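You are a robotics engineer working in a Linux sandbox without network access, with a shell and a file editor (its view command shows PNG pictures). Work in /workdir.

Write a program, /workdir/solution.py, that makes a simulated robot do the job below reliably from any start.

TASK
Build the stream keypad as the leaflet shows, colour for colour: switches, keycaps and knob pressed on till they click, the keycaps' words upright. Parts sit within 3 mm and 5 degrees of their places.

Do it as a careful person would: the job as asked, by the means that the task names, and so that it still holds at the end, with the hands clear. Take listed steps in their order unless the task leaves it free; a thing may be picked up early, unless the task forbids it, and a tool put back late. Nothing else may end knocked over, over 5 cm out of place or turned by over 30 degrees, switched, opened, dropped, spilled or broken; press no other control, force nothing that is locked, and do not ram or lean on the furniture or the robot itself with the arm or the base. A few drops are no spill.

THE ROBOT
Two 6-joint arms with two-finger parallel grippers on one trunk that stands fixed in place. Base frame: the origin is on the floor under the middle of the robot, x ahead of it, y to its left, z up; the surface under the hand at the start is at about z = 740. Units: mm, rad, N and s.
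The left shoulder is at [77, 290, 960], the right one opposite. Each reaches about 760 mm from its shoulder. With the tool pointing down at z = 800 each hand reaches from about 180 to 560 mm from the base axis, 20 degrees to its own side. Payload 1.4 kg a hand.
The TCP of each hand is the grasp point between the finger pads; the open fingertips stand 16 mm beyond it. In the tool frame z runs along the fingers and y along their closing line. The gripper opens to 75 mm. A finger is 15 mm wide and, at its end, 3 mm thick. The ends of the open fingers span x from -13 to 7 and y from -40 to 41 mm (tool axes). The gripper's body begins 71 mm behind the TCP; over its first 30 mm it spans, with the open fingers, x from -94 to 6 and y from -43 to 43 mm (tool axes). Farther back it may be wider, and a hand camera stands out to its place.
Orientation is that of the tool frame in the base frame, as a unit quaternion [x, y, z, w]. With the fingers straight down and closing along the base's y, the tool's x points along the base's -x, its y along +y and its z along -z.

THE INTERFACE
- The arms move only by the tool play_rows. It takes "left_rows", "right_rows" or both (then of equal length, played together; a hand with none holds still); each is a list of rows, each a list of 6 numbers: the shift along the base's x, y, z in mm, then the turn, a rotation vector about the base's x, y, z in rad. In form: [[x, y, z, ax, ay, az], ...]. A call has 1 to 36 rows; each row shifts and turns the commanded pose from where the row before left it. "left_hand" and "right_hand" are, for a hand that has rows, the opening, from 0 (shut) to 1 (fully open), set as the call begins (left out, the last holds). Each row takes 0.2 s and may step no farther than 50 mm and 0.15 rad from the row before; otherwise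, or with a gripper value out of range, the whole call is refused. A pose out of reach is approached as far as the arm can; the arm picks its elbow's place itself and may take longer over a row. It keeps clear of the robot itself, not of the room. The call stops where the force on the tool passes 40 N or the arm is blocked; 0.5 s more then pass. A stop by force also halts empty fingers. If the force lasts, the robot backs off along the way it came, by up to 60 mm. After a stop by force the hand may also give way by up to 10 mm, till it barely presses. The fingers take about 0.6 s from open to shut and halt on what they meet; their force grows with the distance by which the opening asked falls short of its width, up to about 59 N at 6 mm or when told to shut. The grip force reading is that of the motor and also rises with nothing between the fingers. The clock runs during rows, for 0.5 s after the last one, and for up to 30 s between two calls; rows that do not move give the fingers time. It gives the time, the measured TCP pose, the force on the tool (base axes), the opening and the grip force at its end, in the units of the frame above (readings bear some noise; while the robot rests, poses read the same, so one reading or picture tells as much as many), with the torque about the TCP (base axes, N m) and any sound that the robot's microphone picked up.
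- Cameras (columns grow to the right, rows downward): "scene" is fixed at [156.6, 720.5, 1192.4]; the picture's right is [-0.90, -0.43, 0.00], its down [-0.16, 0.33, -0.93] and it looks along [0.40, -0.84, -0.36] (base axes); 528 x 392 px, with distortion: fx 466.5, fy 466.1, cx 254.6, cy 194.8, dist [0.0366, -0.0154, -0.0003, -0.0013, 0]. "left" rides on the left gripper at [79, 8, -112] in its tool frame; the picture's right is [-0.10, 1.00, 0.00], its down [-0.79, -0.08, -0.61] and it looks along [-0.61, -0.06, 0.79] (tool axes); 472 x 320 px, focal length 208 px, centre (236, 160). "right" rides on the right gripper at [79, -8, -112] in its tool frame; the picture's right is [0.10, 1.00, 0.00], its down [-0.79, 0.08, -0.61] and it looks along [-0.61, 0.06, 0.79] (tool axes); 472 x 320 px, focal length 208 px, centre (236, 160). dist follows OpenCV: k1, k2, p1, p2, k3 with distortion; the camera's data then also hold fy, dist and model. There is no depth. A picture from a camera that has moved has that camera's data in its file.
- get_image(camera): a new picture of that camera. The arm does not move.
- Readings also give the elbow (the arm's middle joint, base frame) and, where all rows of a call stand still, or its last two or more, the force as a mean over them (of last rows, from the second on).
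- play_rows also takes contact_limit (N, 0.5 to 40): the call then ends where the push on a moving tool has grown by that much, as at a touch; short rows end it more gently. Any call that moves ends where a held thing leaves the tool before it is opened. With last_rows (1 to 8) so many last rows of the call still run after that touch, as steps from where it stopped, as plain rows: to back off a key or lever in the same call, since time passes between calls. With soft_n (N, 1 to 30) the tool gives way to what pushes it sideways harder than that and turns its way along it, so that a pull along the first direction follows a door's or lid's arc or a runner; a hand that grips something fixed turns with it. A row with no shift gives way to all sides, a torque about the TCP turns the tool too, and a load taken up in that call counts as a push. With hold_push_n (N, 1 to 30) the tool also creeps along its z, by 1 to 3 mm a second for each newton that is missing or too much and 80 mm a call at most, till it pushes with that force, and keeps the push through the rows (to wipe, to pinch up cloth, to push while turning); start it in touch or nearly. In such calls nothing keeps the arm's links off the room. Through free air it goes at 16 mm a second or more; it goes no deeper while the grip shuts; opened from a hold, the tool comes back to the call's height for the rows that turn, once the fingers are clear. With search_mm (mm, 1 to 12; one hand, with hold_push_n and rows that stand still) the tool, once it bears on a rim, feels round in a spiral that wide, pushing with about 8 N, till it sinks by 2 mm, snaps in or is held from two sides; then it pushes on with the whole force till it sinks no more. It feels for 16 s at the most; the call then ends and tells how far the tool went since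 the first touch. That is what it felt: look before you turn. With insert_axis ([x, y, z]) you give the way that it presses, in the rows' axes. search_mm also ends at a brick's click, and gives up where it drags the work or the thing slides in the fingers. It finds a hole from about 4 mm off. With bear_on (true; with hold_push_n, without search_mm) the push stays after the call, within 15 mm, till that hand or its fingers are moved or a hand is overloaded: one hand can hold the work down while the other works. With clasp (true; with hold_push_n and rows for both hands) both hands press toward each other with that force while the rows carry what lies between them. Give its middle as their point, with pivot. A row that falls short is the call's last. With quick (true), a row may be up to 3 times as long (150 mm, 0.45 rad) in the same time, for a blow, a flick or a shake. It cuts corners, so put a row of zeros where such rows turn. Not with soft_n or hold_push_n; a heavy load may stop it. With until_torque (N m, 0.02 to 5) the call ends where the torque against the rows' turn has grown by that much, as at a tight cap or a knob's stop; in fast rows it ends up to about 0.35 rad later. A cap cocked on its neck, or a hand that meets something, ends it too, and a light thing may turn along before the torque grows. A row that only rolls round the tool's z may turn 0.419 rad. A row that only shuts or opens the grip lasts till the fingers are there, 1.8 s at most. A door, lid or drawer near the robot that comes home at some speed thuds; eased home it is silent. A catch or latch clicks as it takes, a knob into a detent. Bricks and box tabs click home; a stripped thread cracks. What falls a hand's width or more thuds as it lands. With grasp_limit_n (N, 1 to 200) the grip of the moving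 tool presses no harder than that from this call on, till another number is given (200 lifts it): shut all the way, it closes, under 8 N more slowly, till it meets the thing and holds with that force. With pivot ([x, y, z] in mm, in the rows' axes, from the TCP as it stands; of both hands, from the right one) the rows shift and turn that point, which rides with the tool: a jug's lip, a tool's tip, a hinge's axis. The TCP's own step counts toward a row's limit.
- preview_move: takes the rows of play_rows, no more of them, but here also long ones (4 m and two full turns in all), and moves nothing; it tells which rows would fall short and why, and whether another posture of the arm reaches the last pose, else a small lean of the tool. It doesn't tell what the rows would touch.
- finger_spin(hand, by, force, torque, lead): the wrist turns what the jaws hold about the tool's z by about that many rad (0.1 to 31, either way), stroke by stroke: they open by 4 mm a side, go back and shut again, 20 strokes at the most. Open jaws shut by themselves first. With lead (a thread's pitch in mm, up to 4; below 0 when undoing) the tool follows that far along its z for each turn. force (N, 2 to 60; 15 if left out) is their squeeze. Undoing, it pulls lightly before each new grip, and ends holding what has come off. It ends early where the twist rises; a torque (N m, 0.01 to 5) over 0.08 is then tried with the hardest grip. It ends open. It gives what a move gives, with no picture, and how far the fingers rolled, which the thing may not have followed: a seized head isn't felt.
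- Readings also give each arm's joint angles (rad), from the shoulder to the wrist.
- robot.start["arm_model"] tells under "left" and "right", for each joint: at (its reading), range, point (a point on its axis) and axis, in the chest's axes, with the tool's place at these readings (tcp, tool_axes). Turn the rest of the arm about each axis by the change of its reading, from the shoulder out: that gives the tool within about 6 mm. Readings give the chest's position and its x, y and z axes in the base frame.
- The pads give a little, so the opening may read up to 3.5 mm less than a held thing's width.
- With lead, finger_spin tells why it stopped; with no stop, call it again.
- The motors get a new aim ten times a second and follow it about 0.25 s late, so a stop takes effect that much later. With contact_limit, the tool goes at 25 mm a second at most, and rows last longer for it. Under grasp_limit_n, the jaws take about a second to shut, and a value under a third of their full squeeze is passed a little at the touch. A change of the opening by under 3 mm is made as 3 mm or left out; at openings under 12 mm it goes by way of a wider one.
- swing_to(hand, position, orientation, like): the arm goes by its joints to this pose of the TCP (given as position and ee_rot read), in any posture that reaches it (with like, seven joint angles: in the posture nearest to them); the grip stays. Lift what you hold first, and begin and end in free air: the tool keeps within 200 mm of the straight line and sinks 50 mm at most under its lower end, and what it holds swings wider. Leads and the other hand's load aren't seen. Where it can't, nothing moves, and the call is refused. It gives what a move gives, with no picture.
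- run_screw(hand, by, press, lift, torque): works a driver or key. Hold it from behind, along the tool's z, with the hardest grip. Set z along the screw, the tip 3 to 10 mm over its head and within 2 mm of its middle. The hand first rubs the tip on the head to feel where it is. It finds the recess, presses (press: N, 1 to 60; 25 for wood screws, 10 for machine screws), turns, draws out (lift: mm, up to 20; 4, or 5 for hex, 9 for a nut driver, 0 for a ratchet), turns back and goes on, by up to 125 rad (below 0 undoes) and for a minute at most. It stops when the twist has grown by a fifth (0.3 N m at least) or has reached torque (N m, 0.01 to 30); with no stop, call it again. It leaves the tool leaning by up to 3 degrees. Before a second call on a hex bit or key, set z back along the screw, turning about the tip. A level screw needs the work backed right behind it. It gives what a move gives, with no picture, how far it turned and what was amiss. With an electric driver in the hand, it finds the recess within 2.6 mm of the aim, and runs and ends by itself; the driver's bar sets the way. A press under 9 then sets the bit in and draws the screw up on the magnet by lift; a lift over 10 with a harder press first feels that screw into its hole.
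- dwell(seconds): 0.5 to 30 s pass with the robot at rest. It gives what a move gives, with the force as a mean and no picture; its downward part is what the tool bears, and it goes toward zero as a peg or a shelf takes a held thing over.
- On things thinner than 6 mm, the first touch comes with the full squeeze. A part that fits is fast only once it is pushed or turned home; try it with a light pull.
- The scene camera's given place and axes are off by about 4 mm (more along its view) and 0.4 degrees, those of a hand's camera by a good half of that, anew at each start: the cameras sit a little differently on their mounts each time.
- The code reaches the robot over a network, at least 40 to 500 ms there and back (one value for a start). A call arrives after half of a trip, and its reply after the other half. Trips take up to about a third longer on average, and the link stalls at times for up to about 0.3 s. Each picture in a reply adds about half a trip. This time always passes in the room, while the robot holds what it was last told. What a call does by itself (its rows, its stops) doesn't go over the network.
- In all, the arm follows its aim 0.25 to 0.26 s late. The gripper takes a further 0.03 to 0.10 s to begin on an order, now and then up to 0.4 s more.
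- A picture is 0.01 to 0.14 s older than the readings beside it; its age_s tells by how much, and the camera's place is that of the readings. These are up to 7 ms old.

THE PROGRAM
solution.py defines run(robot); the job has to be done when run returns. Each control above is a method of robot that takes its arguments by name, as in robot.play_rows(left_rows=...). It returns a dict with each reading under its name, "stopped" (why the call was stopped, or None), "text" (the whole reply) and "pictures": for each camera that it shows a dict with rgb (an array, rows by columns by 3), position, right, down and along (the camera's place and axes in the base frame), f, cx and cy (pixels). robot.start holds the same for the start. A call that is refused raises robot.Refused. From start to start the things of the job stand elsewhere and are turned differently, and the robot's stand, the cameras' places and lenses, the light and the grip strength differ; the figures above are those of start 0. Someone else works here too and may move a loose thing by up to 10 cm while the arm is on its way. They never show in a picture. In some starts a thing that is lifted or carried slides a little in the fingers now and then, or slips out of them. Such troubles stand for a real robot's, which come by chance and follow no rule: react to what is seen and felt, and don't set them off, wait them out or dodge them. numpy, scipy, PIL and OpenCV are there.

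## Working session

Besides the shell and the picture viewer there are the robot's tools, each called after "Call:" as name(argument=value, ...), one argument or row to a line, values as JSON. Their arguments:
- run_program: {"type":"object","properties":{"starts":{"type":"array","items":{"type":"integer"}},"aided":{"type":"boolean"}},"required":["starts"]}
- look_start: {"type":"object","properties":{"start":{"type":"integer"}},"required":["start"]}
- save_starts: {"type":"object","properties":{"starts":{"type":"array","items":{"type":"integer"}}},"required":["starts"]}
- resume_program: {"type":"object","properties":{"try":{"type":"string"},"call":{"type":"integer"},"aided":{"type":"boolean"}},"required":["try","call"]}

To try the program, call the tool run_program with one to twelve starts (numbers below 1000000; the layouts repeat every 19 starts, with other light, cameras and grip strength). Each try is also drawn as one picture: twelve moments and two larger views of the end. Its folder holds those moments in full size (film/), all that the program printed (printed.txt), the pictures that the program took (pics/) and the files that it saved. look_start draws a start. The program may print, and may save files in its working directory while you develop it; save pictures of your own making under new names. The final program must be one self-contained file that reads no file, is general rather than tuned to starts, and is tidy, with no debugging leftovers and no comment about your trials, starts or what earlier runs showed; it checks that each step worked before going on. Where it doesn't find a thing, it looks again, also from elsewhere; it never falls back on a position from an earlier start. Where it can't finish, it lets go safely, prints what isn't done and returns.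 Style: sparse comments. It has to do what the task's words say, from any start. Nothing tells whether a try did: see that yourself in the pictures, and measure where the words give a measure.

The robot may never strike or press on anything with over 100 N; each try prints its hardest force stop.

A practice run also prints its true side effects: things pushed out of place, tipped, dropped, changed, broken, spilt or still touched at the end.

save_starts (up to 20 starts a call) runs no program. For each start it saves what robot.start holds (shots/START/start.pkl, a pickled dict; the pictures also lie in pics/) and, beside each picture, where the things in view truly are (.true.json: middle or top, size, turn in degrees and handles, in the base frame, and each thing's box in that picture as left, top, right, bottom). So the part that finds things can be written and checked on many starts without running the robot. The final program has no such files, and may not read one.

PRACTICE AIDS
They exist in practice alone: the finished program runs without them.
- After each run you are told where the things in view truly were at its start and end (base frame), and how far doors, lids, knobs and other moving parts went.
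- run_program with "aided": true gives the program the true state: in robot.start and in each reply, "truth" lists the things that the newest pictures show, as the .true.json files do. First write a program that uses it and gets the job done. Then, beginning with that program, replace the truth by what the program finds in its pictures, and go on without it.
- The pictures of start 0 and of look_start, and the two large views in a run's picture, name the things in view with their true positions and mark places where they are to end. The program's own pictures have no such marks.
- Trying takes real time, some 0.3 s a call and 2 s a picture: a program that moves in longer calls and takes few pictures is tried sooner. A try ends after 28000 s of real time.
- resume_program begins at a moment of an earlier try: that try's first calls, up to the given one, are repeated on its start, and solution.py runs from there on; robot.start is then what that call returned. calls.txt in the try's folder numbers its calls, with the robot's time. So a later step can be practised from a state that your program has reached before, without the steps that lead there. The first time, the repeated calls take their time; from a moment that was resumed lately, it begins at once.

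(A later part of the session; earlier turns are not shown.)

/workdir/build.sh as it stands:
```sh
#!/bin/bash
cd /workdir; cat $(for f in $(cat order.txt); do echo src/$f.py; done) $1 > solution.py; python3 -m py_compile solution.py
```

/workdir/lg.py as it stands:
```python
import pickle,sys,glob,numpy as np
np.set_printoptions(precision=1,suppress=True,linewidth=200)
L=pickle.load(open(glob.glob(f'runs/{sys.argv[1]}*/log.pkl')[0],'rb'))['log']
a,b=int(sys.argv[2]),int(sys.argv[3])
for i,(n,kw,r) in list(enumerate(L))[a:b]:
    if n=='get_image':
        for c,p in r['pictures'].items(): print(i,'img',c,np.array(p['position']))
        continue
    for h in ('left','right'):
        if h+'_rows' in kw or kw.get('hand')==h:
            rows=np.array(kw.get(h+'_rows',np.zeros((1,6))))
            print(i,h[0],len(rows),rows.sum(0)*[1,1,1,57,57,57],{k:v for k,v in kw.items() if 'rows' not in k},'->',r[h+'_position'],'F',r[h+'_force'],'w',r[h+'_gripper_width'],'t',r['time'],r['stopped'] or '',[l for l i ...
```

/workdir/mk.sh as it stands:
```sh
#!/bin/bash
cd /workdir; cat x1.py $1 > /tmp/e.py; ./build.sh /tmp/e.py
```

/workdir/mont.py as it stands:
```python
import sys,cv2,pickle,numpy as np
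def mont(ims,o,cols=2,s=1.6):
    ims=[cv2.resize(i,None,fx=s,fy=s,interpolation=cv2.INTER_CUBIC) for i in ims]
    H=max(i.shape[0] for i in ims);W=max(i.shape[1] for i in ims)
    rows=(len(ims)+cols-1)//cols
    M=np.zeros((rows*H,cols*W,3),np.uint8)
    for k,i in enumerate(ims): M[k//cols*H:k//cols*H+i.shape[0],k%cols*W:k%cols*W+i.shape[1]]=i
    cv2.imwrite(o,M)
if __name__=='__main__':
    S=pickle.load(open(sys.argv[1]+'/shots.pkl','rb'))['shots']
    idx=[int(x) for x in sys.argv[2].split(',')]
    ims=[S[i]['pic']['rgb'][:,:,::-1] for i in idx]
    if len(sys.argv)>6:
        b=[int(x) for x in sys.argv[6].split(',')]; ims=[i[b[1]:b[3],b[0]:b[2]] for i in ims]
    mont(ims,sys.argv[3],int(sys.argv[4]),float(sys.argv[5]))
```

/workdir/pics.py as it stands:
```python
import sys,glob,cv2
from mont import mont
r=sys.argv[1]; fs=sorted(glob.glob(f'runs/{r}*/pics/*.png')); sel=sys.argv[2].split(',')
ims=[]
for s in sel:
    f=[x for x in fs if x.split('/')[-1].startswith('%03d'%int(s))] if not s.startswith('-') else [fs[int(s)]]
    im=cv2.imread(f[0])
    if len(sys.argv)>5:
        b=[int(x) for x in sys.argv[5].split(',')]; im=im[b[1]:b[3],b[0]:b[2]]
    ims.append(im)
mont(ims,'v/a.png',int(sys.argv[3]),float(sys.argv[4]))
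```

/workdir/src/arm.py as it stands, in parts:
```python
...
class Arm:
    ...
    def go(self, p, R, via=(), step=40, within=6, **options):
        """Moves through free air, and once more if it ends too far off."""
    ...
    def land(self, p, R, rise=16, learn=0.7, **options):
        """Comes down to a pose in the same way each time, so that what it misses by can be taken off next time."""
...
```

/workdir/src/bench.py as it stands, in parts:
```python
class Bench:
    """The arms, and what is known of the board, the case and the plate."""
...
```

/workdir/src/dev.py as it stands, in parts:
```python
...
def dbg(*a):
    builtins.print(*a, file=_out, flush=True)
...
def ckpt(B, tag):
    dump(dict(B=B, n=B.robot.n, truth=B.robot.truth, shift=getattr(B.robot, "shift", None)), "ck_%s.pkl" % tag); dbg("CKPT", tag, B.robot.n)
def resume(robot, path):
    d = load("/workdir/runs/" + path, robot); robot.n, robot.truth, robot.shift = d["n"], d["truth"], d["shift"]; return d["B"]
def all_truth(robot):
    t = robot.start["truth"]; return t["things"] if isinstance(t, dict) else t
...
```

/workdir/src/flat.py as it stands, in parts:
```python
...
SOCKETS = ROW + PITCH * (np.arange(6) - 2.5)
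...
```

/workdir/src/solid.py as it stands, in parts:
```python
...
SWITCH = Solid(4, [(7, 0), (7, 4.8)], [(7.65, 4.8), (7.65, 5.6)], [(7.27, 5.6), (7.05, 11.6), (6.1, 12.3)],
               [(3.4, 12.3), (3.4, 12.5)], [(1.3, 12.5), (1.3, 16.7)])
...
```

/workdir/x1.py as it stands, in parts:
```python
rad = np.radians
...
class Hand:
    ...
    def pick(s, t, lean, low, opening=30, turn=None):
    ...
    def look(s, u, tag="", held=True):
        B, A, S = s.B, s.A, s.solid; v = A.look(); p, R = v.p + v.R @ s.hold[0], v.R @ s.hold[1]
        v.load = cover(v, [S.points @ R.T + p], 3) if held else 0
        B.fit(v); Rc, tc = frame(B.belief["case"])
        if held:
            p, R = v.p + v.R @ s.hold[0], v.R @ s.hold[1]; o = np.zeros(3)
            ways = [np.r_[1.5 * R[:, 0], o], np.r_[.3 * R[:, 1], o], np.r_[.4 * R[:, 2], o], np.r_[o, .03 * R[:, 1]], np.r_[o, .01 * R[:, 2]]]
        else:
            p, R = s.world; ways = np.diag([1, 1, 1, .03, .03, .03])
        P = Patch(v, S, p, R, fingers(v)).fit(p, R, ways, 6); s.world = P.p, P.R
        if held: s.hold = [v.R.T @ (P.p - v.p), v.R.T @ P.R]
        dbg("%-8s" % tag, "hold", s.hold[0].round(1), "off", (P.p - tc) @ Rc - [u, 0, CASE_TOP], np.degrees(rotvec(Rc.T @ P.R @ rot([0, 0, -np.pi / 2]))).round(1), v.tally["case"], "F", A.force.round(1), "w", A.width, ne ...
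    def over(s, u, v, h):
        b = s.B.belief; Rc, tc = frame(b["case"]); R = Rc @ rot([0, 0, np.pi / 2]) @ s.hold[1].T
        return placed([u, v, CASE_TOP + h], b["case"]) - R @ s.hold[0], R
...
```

```bash
cd /workdir; cat runs/016_start4/out.txt | cut -c1-260; python3 pics.py 016 -14,-10,-9,-3,-2,-1 6 2.6 190,90,290,190
```

```text
{'board': (218, 192), 'case': (219, 208)}
at part [ 0.67  0.02 -0.01  0.05  0.24 -0.06]
gripped 14.0 [ 2.89  0.01 21.24] [-0.12 -0.09  0.26] [-0.01 -0.45  2.22]
above    hold [ 4.5  0.1 20.9] off [-1.07 -3.24 28.21] [-3.7 -0.4  0.2] (200, 170) F [-6.   2.9 -0.1] w 14.0 ([527.0, 108.0, 805.0], -90.0, 1, [797.0, 814.0]) [] 
hover    hold [ 5.2  1.1 19.8] off [ 1.03 -0.96  8.91] [-1.7 -0.1 -1.4] (186, 172) F [0.1 0.3 1.3] w 14.0 ([530.0, 105.0, 785.0], -91.0, 4, [776.0, 794.0]) [] 
hover    hold [ 7.7  0.7 19.2] off [ 0.27 -2.19  7.4 ] [-8.3 -0.3 -0.6] (183, 172) F [-0.3 -0.5  1.5] w 14.0 ([531.0, 106.0, 784.0], -90.0, 6, [775.0, 794.0]) [] 
hover    hold [ 6.6  0.7 20.3] off [0.41 1.71 7.97] [ 1.1  0.1 -1.4] (185, 181) F [-0.5 -1.2  1. ] w 14.2 ([532.0, 106.0, 786.0], -89.0, 14, [776.0, 796.0]) [] 
CKPT sw 71
down     hold [ 9.2  0.6 18.5] off [-0.65 -3.8   3.38] [-4.9  0.3 -0.6] (181, 172) F [-1.4  0.   3.8] w 14.2 ([530.0, 107.0, 781.0], -88.0, 14, [771.0, 791.0]) [] 
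F3       hold [12.   1.  15.9] off [-0.78 -7.3   4.21] [-8.8  0.2 -1.1] (181, 174) F [-2.2  0.2  7.9] w 14.2 ([530.0, 107.0, 781.0], -88.0, 14, [771.0, 791.0]) [] 
F6       hold [11.8  1.  16.4] off [-0.88 -6.83  3.77] [-9.8  0.2 -1.3] (181, 170) F [-2.5  0.  10.3] w 14.2 ([530.0, 107.0, 781.0], -88.0, 14, [771.0, 791.0]) [] 
F10      hold [11.2  0.5 15.6] off [-0.35 -6.93  4.3 ] [-5.7  0.2 -0.8] (182, 174) F [-2.2  0.2 13.2] w 14.2 ([530.0, 107.0, 781.0], -88.0, 17, [771.0, 791.0]) [] 
F15      hold [ 9.4  0.7 17. ] off [-0.59 -5.36  2.42] [-2.1  0.1 -1.2] (178, 170) F [-3.1 -0.  20.3] w 14.2 ([528.0, 107.0, 780.0], -88.0, 25, [769.0, 791.0]) [] 
F20      hold [ 7.   0.4 18.2] off [-2.18 -6.69 -0.56] [ 5.4  0.5 -0.9] (175, 56) F [-3.4 -0.1 23.7] w 14.2 ([528.0, 107.0, 780.0], -88.0, 25, [769.0, 791.0]) [] 
F25      hold [ 5.7  0.1 18.8] off [-3.47 -7.75 -5.9 ] [ 8.9  0.9 -0.5] (166, 13) F [-3.9  1.  27.3] w 14.2 ([528.0, 107.0, 780.0], -88.0, 25, [769.0, 791.0]) [] 
open     hold [ 5.7  0.1 18.8] off [-3.39 -9.28 -6.38] [-4.5  0.5  1.2] (185, 163) F [-2.4  0.2  3.3] w 24.2 ([528.0, 107.0, 780.0], -88.0, 24, [769.0, 791.0]) [] 
up       hold [ 5.7  0.1 18.8] off [ -3.55 -12.1   -5.91] [-14.7  -0.    1.6] (201, 188) F [ 0.7  0.4 -1.8] w 24.2 ([528.0, 107.0, 780.0], -89.0, 23, [769.0, 791.0]) [] 
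CKPT sw1 90
```

View /workdir/v/a.png

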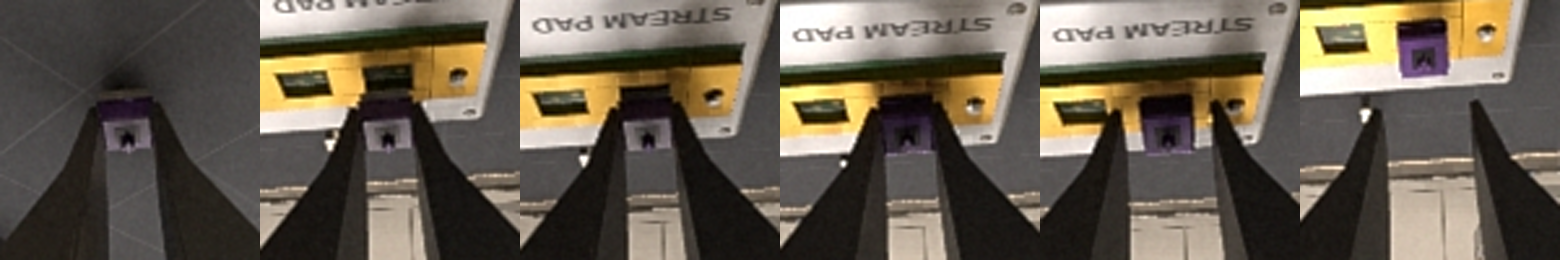

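```bash
cd /workdir; python3 - <<'E'
s=open('x1.py').read()
s=s.replace('''        if held: s.hold = [v.R.T @ (P.p - v.p), v.R.T @ P.R]
''','''        if held: P.p, P.R = s.world = p, R
''').replace('''dbg("%-8s" % tag, "hold", s.hold[0].round(1), "off"''','''dbg("%-8s" % tag, "off"''')
open('x1.py','w').write(s)
E
cat > e11.py <<'E'
def main(robot):
    Bench.things = things
    B = resume(robot, "015_start4/ck_plate.pkl"); b = B.belief; L, Rt = B.arms; A = L; B.plate_held = False; B.filled = []
    T = all_truth(robot); dbg(B.look(A).tally)
    H = Hand(B, A, SWITCH, "keypad switch"); u = SOCKETS[0]
    H.pick(dict(centre=[484, 234, 757], yaw=-130, foot_top_z=[749]), rad(18), 6.2)
    A.go(*H.over(u, 0, 30)); H.look(u, "above")
    for i in range(3): A.land(*H.over(u, 0, 9)); H.look(u, "hover")
    B.H = H; ckpt(B, "sw")
    for du, dv in ((0, 3), (0, 2), (0, 1), (0, 0), (0, -1), (0, -2), (0, -3), (2, 0), (1, 0), (0, 0), (-1, 0), (-2, 0)):
        A.land(*H.over(u + du, dv, 0), learn=0, rise=20); H.look(u, "%d,%d" % (du, dv))
E
./mk.sh e11.py
```

```text
(no output)
```

Call:
resume_program(
  try="015_start4",
  call=53,
  aided=true,
)

```text
start 4: the program ran to its end; ended at 135 s after 42 calls; force stops 0; side effects: none; picture: runs/017_start4/film.png
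truly, at the start (base frame, mm): keypad case middle [527.0, 30.0, 766.0], turned -90.0 degrees; switch plate middle [617.0, 30.0, 759.0], turned -90.0 degrees; keypad switch middle [439.0, -204.0, 757.0], turned -138.0 degrees; stream keycap middle [267.0, 13.0, 745.0], turned -77.0 degrees; keypad switch middle [349.0, 193.0, 748.0], turned 176.0 degrees; stream keycap middle [367.0, -178.0, 754.0], turned -142.0 degrees; keypad switch middle [292.0, 58.0, 748.0], turned 21.0 degrees; stream keycap middle [383.0, 257.0, 754.0], turned 34.0 degrees; keypad switch middle [271.0, -122.0, 748.0], turned -12.0 degrees; stream keycap middle [377.0, -222.0, 754.0], turned -45.0 degrees; keypad switch middle [484.0, 234.0, 757.0], turned -130.0 degrees; stream keycap middle [306.0, 131.0, 745.0], turned 69.0 degrees; keypad switch middle [309.0, -56.0, 748.0], turned -164.0 degrees; stream keycap middle [262.0, 151.0, 745.0], turned 0.0 degrees; volume knob middle [482.0, -189.0, 757.0], turned -52.0 degrees; keypad work board middle [522.0, 30.0, 748.0], turned -90.0 degrees
truly, at the end (base frame, mm): keypad case middle [527.0, 30.0, 766.0], turned -90.0 degrees; switch plate middle [527.0, 47.0, 771.0], turned -90.0 degrees; keypad switch middle [439.0, -204.0, 757.0], turned -139.0 degrees; stream keycap middle [267.0, 13.0, 745.0], turned -77.0 degrees; keypad switch middle [349.0, 193.0, 748.0], turned 176.0 degrees; stream keycap middle [367.0, -178.0, 754.0], turned -142.0 degrees; keypad switch middle [292.0, 58.0, 748.0], turned 21.0 degrees; stream keycap middle [383.0, 257.0, 754.0], turned 34.0 degrees; keypad switch middle [271.0, -122.0, 748.0], turned -12.0 degrees; stream keycap middle [377.0, -222.0, 754.0], turned -45.0 degrees; keypad switch middle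 [484.0, 221.0, 756.0], turned -142.0 degrees; stream keycap middle [306.0, 131.0, 745.0], turned 69.0 degrees; keypad switch middle [309.0, -56.0, 748.0], turned -164.0 degrees; stream keycap middle [262.0, 151.0, 745.0], turned 0.0 degrees; volume knob middle [482.0, -189.0, 757.0], turned -52.0 degrees; keypad work board middle [522.0, 30.0, 748.0], turned -90.0 degrees
```

```bash
cd /workdir; cat runs/017_start4/out.txt | cut -c1-260
```

```text
{'board': (218, 191), 'case': (219, 208)}
at part [-0.08  0.43 -0.17  0.23 -0.1   0.1 ]
gripped 14.2 [ 2.67  0.13 21.05] [0.52 0.05 0.76] [-0.47 -0.56  2.7 ]
above    off [-1.16 -1.55 29.31] [-0.2 -0.4 -0.1] (200, 172) F [-6.2  3.2  1.2] w 0.0 ([484.0, 221.0, 756.0], -142.0, 98, [747.0, 765.0]) [] 
hover    off [ 1.15 -0.21 10.08] [ 0.1 -0.2 -0.2] (193, 178) F [ 0.4 -1.1  1.4] w 0.0 ([484.0, 221.0, 756.0], -142.0, 98, [747.0, 765.0]) [] 
hover    off [0.4  0.3  8.84] [ 0.2 -0.3 -0.2] (192, 177) F [-0.8 -0.7  2. ] w 0.0 ([484.0, 221.0, 756.0], -142.0, 98, [747.0, 765.0]) [] 
hover    off [ 0.41 -0.27  8.99] [ 0.2  0.1 -0.1] (192, 178) F [-0.1  0.   2.3] w 0.0 ([484.0, 221.0, 756.0], -142.0, 98, [747.0, 765.0]) [] 
CKPT sw 71
0,3      off [-0.49  3.24 -0.44] [-0.3  0.1  0.2] (187, 169) F [-0.6 -0.7  1.4] w 0.0 ([484.0, 221.0, 756.0], -142.0, 98, [747.0, 765.0]) [] 
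0,2      off [-0.88 -0.2  -3.19] [-0.9  0.2 -0.1] (184, 171) F [-1.7  0.5  2. ] w 0.0 ([484.0, 221.0, 756.0], -142.0, 98, [747.0, 765.0]) [] 
0,1      off [-0.37  1.35 -0.94] [-0.4  0.3  0.1] (186, 173) F [ 0.9 -0.2  1.1] w 0.0 ([484.0, 221.0, 756.0], -142.0, 98, [747.0, 765.0]) [] 
0,0      off [ 0.75  0.6  -0.64] [-0.2  0.   0.1] (188, 176) F [ 0.6 -0.7  2.1] w 0.0 ([484.0, 221.0, 756.0], -142.0, 98, [747.0, 765.0]) [] 
0,-1     off [-0.16 -2.16  0.54] [-0.6  0.2 -0.3] (187, 174) F [-1.1 -0.4  5.6] w 0.0 ([484.0, 221.0, 756.0], -142.0, 98, [747.0, 765.0]) [] 
0,-2     off [-0.53 -2.84  0.63] [-0.5  0.2 -0. ] (187, 173) F [-3.2  0.2  3.8] w 0.0 ([484.0, 221.0, 756.0], -142.0, 98, [747.0, 765.0]) [] 
0,-3     off [ 0.62 -2.28  0.58] [-0.6  0.2 -0. ] (189, 177) F [ 0. -1.  3.] w 0.0 ([484.0, 221.0, 756.0], -142.0, 98, [747.0, 765.0]) [] 
2,0      off [ 3.46  0.92 -1.11] [-0.  0. -0.] (187, 173) F [ 0.4 -0.3  2.1] w 0.0 ([484.0, 221.0, 756.0], -142.0, 98, [747.0, 765.0]) [] 
1,0      off [ 2.76  1.31 -0.66] [-0.2  0.1 -0.3] (188, 174) F [ 0.3 -0.1  1.5] w 0.0 ([484.0, 221.0, 756.0], -142.0, 98, [747.0, 765.0]) [] 
0,0      off [ 0.56  1.95 -1.71] [-0.6  0.3 -0. ] (187, 176) F [-0.8 -0.4  1.9] w 0.0 ([484.0, 221.0, 756.0], -142.0, 98, [747.0, 765.0]) [] 
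-1,0     off [ 1.06  1.83 -1.16] [-0.3 -0.1 -0.1] (188, 175) F [ 0.  -0.5  1.7] w 0.0 ([484.0, 221.0, 756.0], -142.0, 98, [747.0, 765.0]) [] 
-2,0     off [-1.19  0.61 -2.24] [-0.5  0.3 -0.2] (185, 171) F [-2.1 -0.9  1.3] w 0.0 ([484.0, 221.0, 756.0], -142.0, 98, [747.0, 765.0]) [] 
```

```bash
cd /workdir; python3 lg.py 017 6 13; python3 lg.py 016 6 12
```

```text
6 l 11 [ -1.6   0.3 -17.9   0.    0.1   1.1] {} -> [479.4, 240.3, 768.5] F [-0.5, -0.8, 2.1] w 29.5 t 82.5  
7 l 4 [0. 0. 0. 0. 0. 0.] {'left_hand': 0.0} -> [479.8, 240.3, 768.4] F [0.0, -0.6, 4.3] w 14.2 t 84.1  
8 img left [402.7 317.5 852. ]
9 l 5 [ 9.  -6.  75.2 -0.8 -2.3  0.7] {} -> [478.1, 238.8, 818.3] F [0.1, 0.2, -2.7] w 0.0 t 85.9 stopped in row 5 (left hand): the held thing left the tool; the commanded pose is now the measured one ['stopped in row 5 (left hand): the held thing left the tool; the commanded pose is now the measured one']
10 l 8 [  40.  -129.8   -7.9    3.6    2.4   39.5] {} -> [520.6, 109.8, 817.8] F [-6.2, 3.2, 1.2] w 0.0 t 88.1  
11 img left [415.  118.5 905.7]
12 l 11 [  0.7   4.9 -27.3  -0.6   0.3  -0.9] {} -> [522.6, 109.9, 798.2] F [0.4, -1.1, 1.4] w 0.0 t 91.0  
6 l 11 [ -0.7  -0.2 -17.1  -0.2   0.1  -0.2] {} -> [479.8, 240.0, 768.8] F [-0.2, -0.4, 1.4] w 29.5 t 82.5  
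7 l 4 [0. 0. 0. 0. 0. 0.] {'left_hand': 0.0} -> [480.2, 240.0, 768.7] F [0.6, -0.4, 3.3] w 14.0 t 84.0  
8 img left [404.4 318.3 852.3]
9 l 5 [ 8.6 -5.9 75.1  0.3 -2.7  0.5] {} -> [477.9, 238.1, 818.4] F [0.2, -0.6, -1.9] w 14.0 t 85.8  
10 l 8 [  34.8 -127.2  -23.2    3.2    4.1   39.4] {} -> [520.5, 110.1, 817.4] F [-6.0, 2.9, -0.1] w 14.0 t 88.0  
11 img left [415.6 120.2 905.3]
```

```bash
cd /workdir; sed -i 's/rad(18), 6.2)/rad(17), 6.0)/; s/    A.go(\*H.over(u, 0, 30))/    assert A.width > 10\n    A.go(*H.over(u, 0, 30))/' e11.py; ./mk.sh e11.py
```

```text
(no output)
```

Call:
resume_program(
  try="015_start4",
  call=53,
  aided=true,
)

```text
start 4: the program ran to its end; ended at 134 s after 42 calls; force stops 0; side effects: keypad switch4 is still touched; picture: runs/018_start4/film.png
truly, at the start (base frame, mm): keypad case middle [527.0, 30.0, 766.0], turned -90.0 degrees; switch plate middle [617.0, 30.0, 759.0], turned -90.0 degrees; keypad switch middle [439.0, -204.0, 757.0], turned -138.0 degrees; stream keycap middle [267.0, 13.0, 745.0], turned -77.0 degrees; keypad switch middle [349.0, 193.0, 748.0], turned 176.0 degrees; stream keycap middle [367.0, -178.0, 754.0], turned -142.0 degrees; keypad switch middle [292.0, 58.0, 748.0], turned 21.0 degrees; stream keycap middle [383.0, 257.0, 754.0], turned 34.0 degrees; keypad switch middle [271.0, -122.0, 748.0], turned -12.0 degrees; stream keycap middle [377.0, -222.0, 754.0], turned -45.0 degrees; keypad switch middle [484.0, 234.0, 757.0], turned -130.0 degrees; stream keycap middle [306.0, 131.0, 745.0], turned 69.0 degrees; keypad switch middle [309.0, -56.0, 748.0], turned -164.0 degrees; stream keycap middle [262.0, 151.0, 745.0], turned 0.0 degrees; volume knob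 middle [482.0, -189.0, 757.0], turned -52.0 degrees; keypad work board middle [522.0, 30.0, 748.0], turned -90.0 degrees
truly, at the end (base frame, mm): keypad case middle [527.0, 30.0, 766.0], turned -90.0 degrees; switch plate middle [527.0, 47.0, 771.0], turned -90.0 degrees; keypad switch middle [439.0, -204.0, 757.0], turned -139.0 degrees; stream keycap middle [267.0, 13.0, 745.0], turned -77.0 degrees; keypad switch middle [349.0, 193.0, 748.0], turned 176.0 degrees; stream keycap middle [367.0, -178.0, 754.0], turned -142.0 degrees; keypad switch middle [292.0, 58.0, 748.0], turned 21.0 degrees; stream keycap middle [383.0, 257.0, 754.0], turned 34.0 degrees; keypad switch middle [271.0, -122.0, 748.0], turned -12.0 degrees; stream keycap middle [377.0, -222.0, 754.0], turned -45.0 degrees; keypad switch middle [526.0, 109.0, 782.0], turned -90.0 degrees; stream keycap middle [306.0, 131.0, 745.0], turned 69.0 degrees; keypad switch middle [309.0, -56.0, 748.0], turned -164.0 degrees; stream keycap middle [262.0, 151.0, 745.0], turned 0.0 degrees; volume knob middle [482.0, -189.0, 757.0], turned -52.0 degrees; keypad work board middle [522.0, 30.0, 748.0], turned -90.0 degrees
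```

```bash
cd /workdir; cat runs/018_start4/out.txt | cut -c1-200
```

```text
{'board': (218, 191), 'case': (219, 208)}
at part [ 0.27 -0.11 -0.58  0.21  0.16 -0.14]
gripped 14.2 [ 2.55  0.09 20.2 ] [-0.11  0.    0.16] [ 0.33 -0.61  3.19]
above    off [-1.62 -1.42 28.35] [-0.2 -0.4  0.3] (200, 171) F [-6.3  3.2  1.2] w 14.2 ([527.0, 109.0, 805.0], -90.0, 0, [797.0, 814.0]) [] 
hover    off [1.57 0.16 8.7 ] [ 0.2 -0.4 -0.1] (183, 169) F [ 0.5 -1.2  1.3] w 14.2 ([529.0, 105.0, 786.0], -91.0, 1, [777.0, 794.0]) [] 
hover    off [0.31 0.02 9.27] [-0.2  0.1 -0. ] (184, 167) F [-0.8 -0.7  1.9] w 14.2 ([529.0, 106.0, 786.0], -90.0, 0, [778.0, 794.0]) [] 
hover    off [0.71 0.04 9.33] [ 0.6 -0.3 -0. ] (184, 169) F [-0.1 -0.1  1.1] w 14.2 ([528.0, 106.0, 786.0], -90.0, 1, [778.0, 795.0]) [] 
CKPT sw 71
0,3      off [-0.43  2.2   5.35] [-0.4  0.4 -0.2] (184, 158) F [ 1.2 -0.6  8.3] w 14.2 ([531.0, 107.0, 782.0], -91.0, 0, [774.0, 791.0]) [] 
0,2      off [0.07 1.09 5.23] [-0.7  0.1  0.1] (182, 166) F [ 0.1 -0.8  7. ] w 14.2 ([530.0, 107.0, 782.0], -90.0, 1, [774.0, 791.0]) [] 
0,1      off [-0.09 -1.03  1.21] [-0.8  0.3 -0.1] (178, 155) F [ 0.1 -0.9  5. ] w 14.2 ([527.0, 107.0, 778.0], -90.0, 1, [770.0, 787.0]) [] 
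0,0      off [ 0.06 -1.03  1.2 ] [-0.7  0.2 -0.1] (178, 166) F [ 0.6 -0.6  4.7] w 14.2 ([527.0, 107.0, 778.0], -90.0, 1, [770.0, 787.0]) [] 
0,-1     off [ 0.14 -1.26  3.9 ] [-0.6  0.2  0.1] (179, 166) F [-0.4 -1.   5.8] w 14.2 ([527.0, 106.0, 781.0], -90.0, 1, [773.0, 789.0]) [] 
0,-2     off [ 0.08 -1.43  1.27] [-0.3  0.2 -0. ] (178, 164) F [-0.5  0.4  3.3] w 14.2 ([527.0, 106.0, 778.0], -90.0, 1, [770.0, 787.0]) [] 
0,-3     off [ 1.07 -3.88  5.11] [-0.8  0.2 -0.1] (180, 167) F [-0.3  0.7  6. ] w 14.2 ([525.0, 105.0, 782.0], -90.0, 1, [774.0, 791.0]) [] 
2,0      off [ 3.56 -0.68  5.02] [-0.9 -0.1 -0.3] (182, 160) F [ 0.5 -0.7  7.6] w 14.5 ([528.0, 103.0, 782.0], -91.0, 1, [774.0, 791.0]) [] 
1,0      off [2.16 0.54 5.02] [-0.3  0.2 -0.1] (181, 161) F [-0.3 -0.9  5.9] w 14.5 ([529.0, 104.0, 782.0], -90.0, 1, [774.0, 791.0]) [] 
0,0      off [ 1.42 -0.08  4.88] [-0.5  0.1 -0.2] (181, 164) F [-3.3  0.9  4.6] w 14.5 ([528.0, 105.0, 782.0], -90.0, 1, [774.0, 791.0]) [] 
-1,0     off [1.52 1.45 4.87] [-0.3  0.1 -0.2] (181, 160) F [-3.1  1.1  6. ] w 14.5 ([530.0, 105.0, 782.0], -90.0, 2, [774.0, 791.0]) [] 
-2,0     off [-2.57 -2.92  4.85] [-1.5  0.6 -0.1] (182, 167) F [-4.1  0.   6.7] w 14.5 ([526.0, 109.0, 782.0], -90.0, 0, [774.0, 791.0]) [] 
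```

```bash
cd /workdir && ls && cat src/kin.py src/cam.py src/edges.py
```

```text
F3.pkl
F5.pkl
F7.pkl
__pycache__
ba.py
build.sh
e1.py
e10.py
e11.py
e2.py
e3.py
e4.py
e5.py
e6.py
e7.py
e8.py
e9.py
fing.py
fing2.py
fit0.py
fit1.py
fr.py
hy.py
hy2.py
kin1.py
lay.py
lg.py
lib.py
lib2.py
mk.sh
mont.py
order.txt
pics
pics.py
runs
shots
solution.py
src
start0
stiff.py
t_cal.py
t_cal2.py
t_fit.py
t_reach.py
t_shape.py
tri.py
up.py
v
x1.py
import numpy as np
import cv2
from scipy.ndimage import gaussian_filter1d, maximum_filter1d
from scipy.optimize import least_squares
from scipy.spatial.transform import Rotation


def rot(v):
    return cv2.Rodrigues(np.asarray(v, float))[0]


def rotvec(R):
    return Rotation.from_matrix(R).as_rotvec()


def tool_axes(yaw, lean=0.0):
    """Fingers down, camera toward the robot; then leaning away from the camera and turned about z."""
    return rot([0, 0, yaw]) @ rot([0, -lean, 0]) @ np.diag([-1.0, 1.0, -1.0])


class Kinematics:
    def __init__(self, model, chest):
        use = [i for i, r in enumerate(model["range"]) if r[1] > r[0]]
        self.use = use
        self.at = np.array(model["at"])[use]
        self.lo, self.hi = np.array(model["range"])[use].T
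        self.point = np.array(model["point"])[use] + chest
        self.axis = np.array(model["axis"])[use]
        self.axis /= np.linalg.norm(self.axis, axis=1)[:, None]
        self.tcp = np.array(model["tcp"]) + chest
        u, _, vt = np.linalg.svd(np.array(model["tool_axes"]).T)
        self.axes = u @ vt

    def forward(self, q):
        R, t = np.eye(3), np.zeros(3)
        points, axes = [], []
        for p, a, d in zip(self.point, self.axis, q - self.at):
            points.append(R @ p + t)
            axes.append(R @ a)
            S = rot(a * d)
            t = t + R @ (p - S @ p)
            R = R @ S
        tcp = R @ self.tcp + t
        axes = np.array(axes)
        J = np.vstack([np.cross(axes, tcp - np.array(points)).T, axes.T])
        return tcp, R @ self.axes, J

    def inverse(self, p, R, q=None):
        q = self.at.copy() if q is None else np.array(q, float)
        w = np.array([1, 1, 1, 200, 200, 200.0])
        for _ in range(60):
            p0, R0, J = self.forward(q)
            e = np.r_[p - p0, rotvec(R @ R0.T)] * w
            if np.linalg.norm(e) < 0.05:
                break
            J = J * w[:, None]
            dq = np.linalg.solve(J.T @ J + 20 * np.eye(6), J.T @ e)
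            dq *= min(1, 0.4 / np.abs(dq).max())
            q = np.clip(q + dq, self.lo, self.hi)
        return q, np.linalg.norm(e)


class View:
    """A picture with the place of its camera: axes holds the picture's right, down and along as columns."""

    def __init__(self, pic):
        self.rgb = np.ascontiguousarray(pic["rgb"])
        self.size = np.array(self.rgb.shape[1::-1])
        self.image = self.rgb.astype(np.float32)
        self.f = np.array([pic["f"], pic.get("fy", pic["f"])], float)
        self.c = np.array([pic["cx"], pic["cy"]], float) - 0.5
        self.at = np.array(pic["position"], float)
        u, _, vt = np.linalg.svd(np.array([pic["right"], pic["down"], pic["along"]], float).T)
        self.axes = u @ vt

    def pixel(self, points):
        q = (np.asarray(points, float) - self.at) @ self.axes
        return q[..., :2] / np.maximum(q[..., 2:], 1.0) * self.f + self.c

    def ray(self, pixels):
        xy = (np.asarray(pixels, float) - self.c) / self.f
        return np.concatenate([xy, np.ones_like(xy[..., :1])], -1) @ self.axes.T

    def on_level(self, pixels, z):
        d = self.ray(pixels)
        return self.at + d * ((z - self.at[2]) / np.minimum(d[..., 2:], -1e-3))


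LIGHT, GREEN, BRASS = range(3)
MIXES = np.array([[1 / 3, 1 / 3, 1 / 3], [-0.5, 1, -0.5], [0.7, 0.3, -1]], np.float32)
UP = np.array([0, 0, 1.0])
TIP = 14.1


def sample(image, pixels):
    shape = pixels.shape[:-1]
    flat = np.ascontiguousarray(pixels.reshape(shape[0], -1, 2), np.float32)
    out = cv2.remap(image, flat, None, cv2.INTER_LINEAR, borderMode=cv2.BORDER_REPLICATE)
    return out.reshape(shape + image.shape[2:])


def edge(a, b, channel, step, line=False, sigma=0.35):
    """Samples on a level edge, with the higher value on its left seen from above; a line is a thin bright stripe.
    Columns: point, direction, channel, line, sigma in pixels."""
    a, b = np.array(a, float), np.array(b, float)
    length = np.linalg.norm(b - a)
    n = max(1, int(length / step))
    t = (np.arange(n)[:, None] + 0.5) / n
    return np.c_[a + t * (b - a), np.tile(np.r_[(b - a) / length, channel, line, sigma], (n, 1))]


def outline(u, v, a, b, z, channel, step, trim=1.5, **kw):
    """The four edges of a rectangle of half sides a and b; z may differ for front, right, back and left."""
    c = np.array([(u - a, v - b), (u + a, v - b), (u + a, v + b), (u - a, v + b)], float)
    out = []
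    for i, h in enumerate(np.broadcast_to(z, 4)):
        p, q = c[i], c[(i + 1) % 4]
        d = (q - p) / np.linalg.norm(q - p) * trim
        out.append(edge([*(p + d), h], [*(q - d), h], channel, step, **kw))
    return np.vstack(out)


def flipped(edges):
    return edges * [1, 1, 1, -1, -1, -1, 1, 1, 1]


def moved(edges, R, t):
    return np.c_[edges[:, :3] @ R.T + t, edges[:, 3:6] @ R.T, edges[:, 6:]]


def find_edges(view, edges, reach, hidden):
    """Seeks each sample across its edge. Gives the pixel found, the normal and a weight (0 where none is found)."""
    at = view.pixel(edges[:, :3])
    along = view.pixel(edges[:, :3] + edges[:, 3:6]) - at
    along /= np.linalg.norm(along, axis=1, keepdims=True) + 1e-9
    normal = np.c_[-along[:, 1], along[:, 0]]
    half = int(np.ceil(2 * reach)) + 6
    s = np.arange(-half, half + 1) / 2
    grid = at[:, None] + s[None, :, None] * normal[:, None]
    rgb = sum(sample(view.image, grid + k * along[:, None]) for k in (-2, -1, 0, 1, 2)) / 5
    value = np.einsum("nsc,nc->ns", rgb, MIXES[edges[:, 6].astype(int)])
    step = gaussian_filter1d(value, 1.5, axis=1, order=1, mode="nearest") * -4.5
    stripe = gaussian_filter1d(value, 2.0, axis=1, order=2, mode="nearest") * -16
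    reply = np.where(edges[:, 7:8] > 0, stripe, step)
    blocked = sample(hidden, grid) > 0
    blocked |= (grid < 2).any(-1) | (grid > view.size - 3).any(-1)
    blocked = maximum_filter1d(blocked.view(np.uint8), 7, axis=1) > 0
    peak = (reply > np.roll(reply, 1, 1)) & (reply >= np.roll(reply, -1, 1)) & (np.abs(s) <= reach) & ~blocked
    score = np.where(peak, reply * np.exp(-0.5 * (s / reach) ** 2), -1)
    k = np.clip(score.argmax(1), 1, 2 * half - 1)
    i = np.arange(len(k))
    a, b, c = reply[i, k - 1], reply[i, k], reply[i, k + 1]
    offset = s[k] + 0.25 * (c - a) / np.maximum(2 * b - a - c, 1e-6)
    seen = ~blocked[:, half] & ((edges[:, :3] - view.at) @ view.axes[:, 2] > 25)
    found = seen & (score[i, k] > 0) & (b > np.where(edges[:, 7] > 0, 2.0, 5.0))
    weight = found / (edges[:, 8] ** 2 + (2.0 / np.maximum(b, 1)) ** 2)
    return at + np.where(found, offset, 0)[:, None] * normal, normal, weight, seen


def pixel_rate(view, points, normal):
    """How the pixel moves along the normal as the point moves."""
    q = (points - view.at) @ view.axes
    z = np.maximum(q[:, 2], 1.0)
    g = normal * view.f / z[:, None]
    return np.c_[g, -(g * q[:, :2]).sum(1) / z] @ view.axes.T


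def finger_edges(width):
    corners = np.array([(6.5, 7.45, -15), (5.9, 2.7, TIP), (5.9, 0, TIP), (-6.1, 0, TIP), (-31, 0.8, -15)])
    out = []
    for side in (-1, 1):
        c = (corners + [0, width / 2, 0]) * [1, side, 1]
        for i, step in enumerate((3.5, 2, 2.9, 6)):
            out.append(edge(*c[i:i + 2][::-side], LIGHT, step))
    return np.vstack(out)


def finger_hulls(width):
    tip = [(5.9, 0, TIP), (5.9, 2.7, TIP), (-6.1, 0, TIP), (-6.1, 2.7, TIP)]
    knee = [(6.5, 0, -15), (6.5, 7.5, -15), (-31, 0, -15), (-31, 5, -15)]
    base = [(9, 0, -66), (9, 27, -66), (9, 24, -52), (-90, 0, -60)]
    return [(np.array(part, float) + [0, width / 2, 0]) * [1, side, 1]
            for side in (-1, 1) for part in (tip + knee, knee + base)]


def cover(view, hulls, grow=0):
    mask = np.zeros(view.size[::-1], np.uint8)
    for points in hulls:
        if ((points - view.at) @ view.axes[:, 2]).min() > 5:
            hull = cv2.convexHull(np.round(np.clip(view.pixel(points), -2000, 2000) * 8).astype(np.int32))
            cv2.fillConvexPoly(mask, hull, 255, shift=3)
    return cv2.dilate(mask, np.ones((2 * grow + 1,) * 2, np.uint8))


def box(u, v, a, b, low, high):
    return np.array([(u + i * a, v + j * b, z) for i in (-1, 1) for j in (-1, 1) for z in (low, high)], float)
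```

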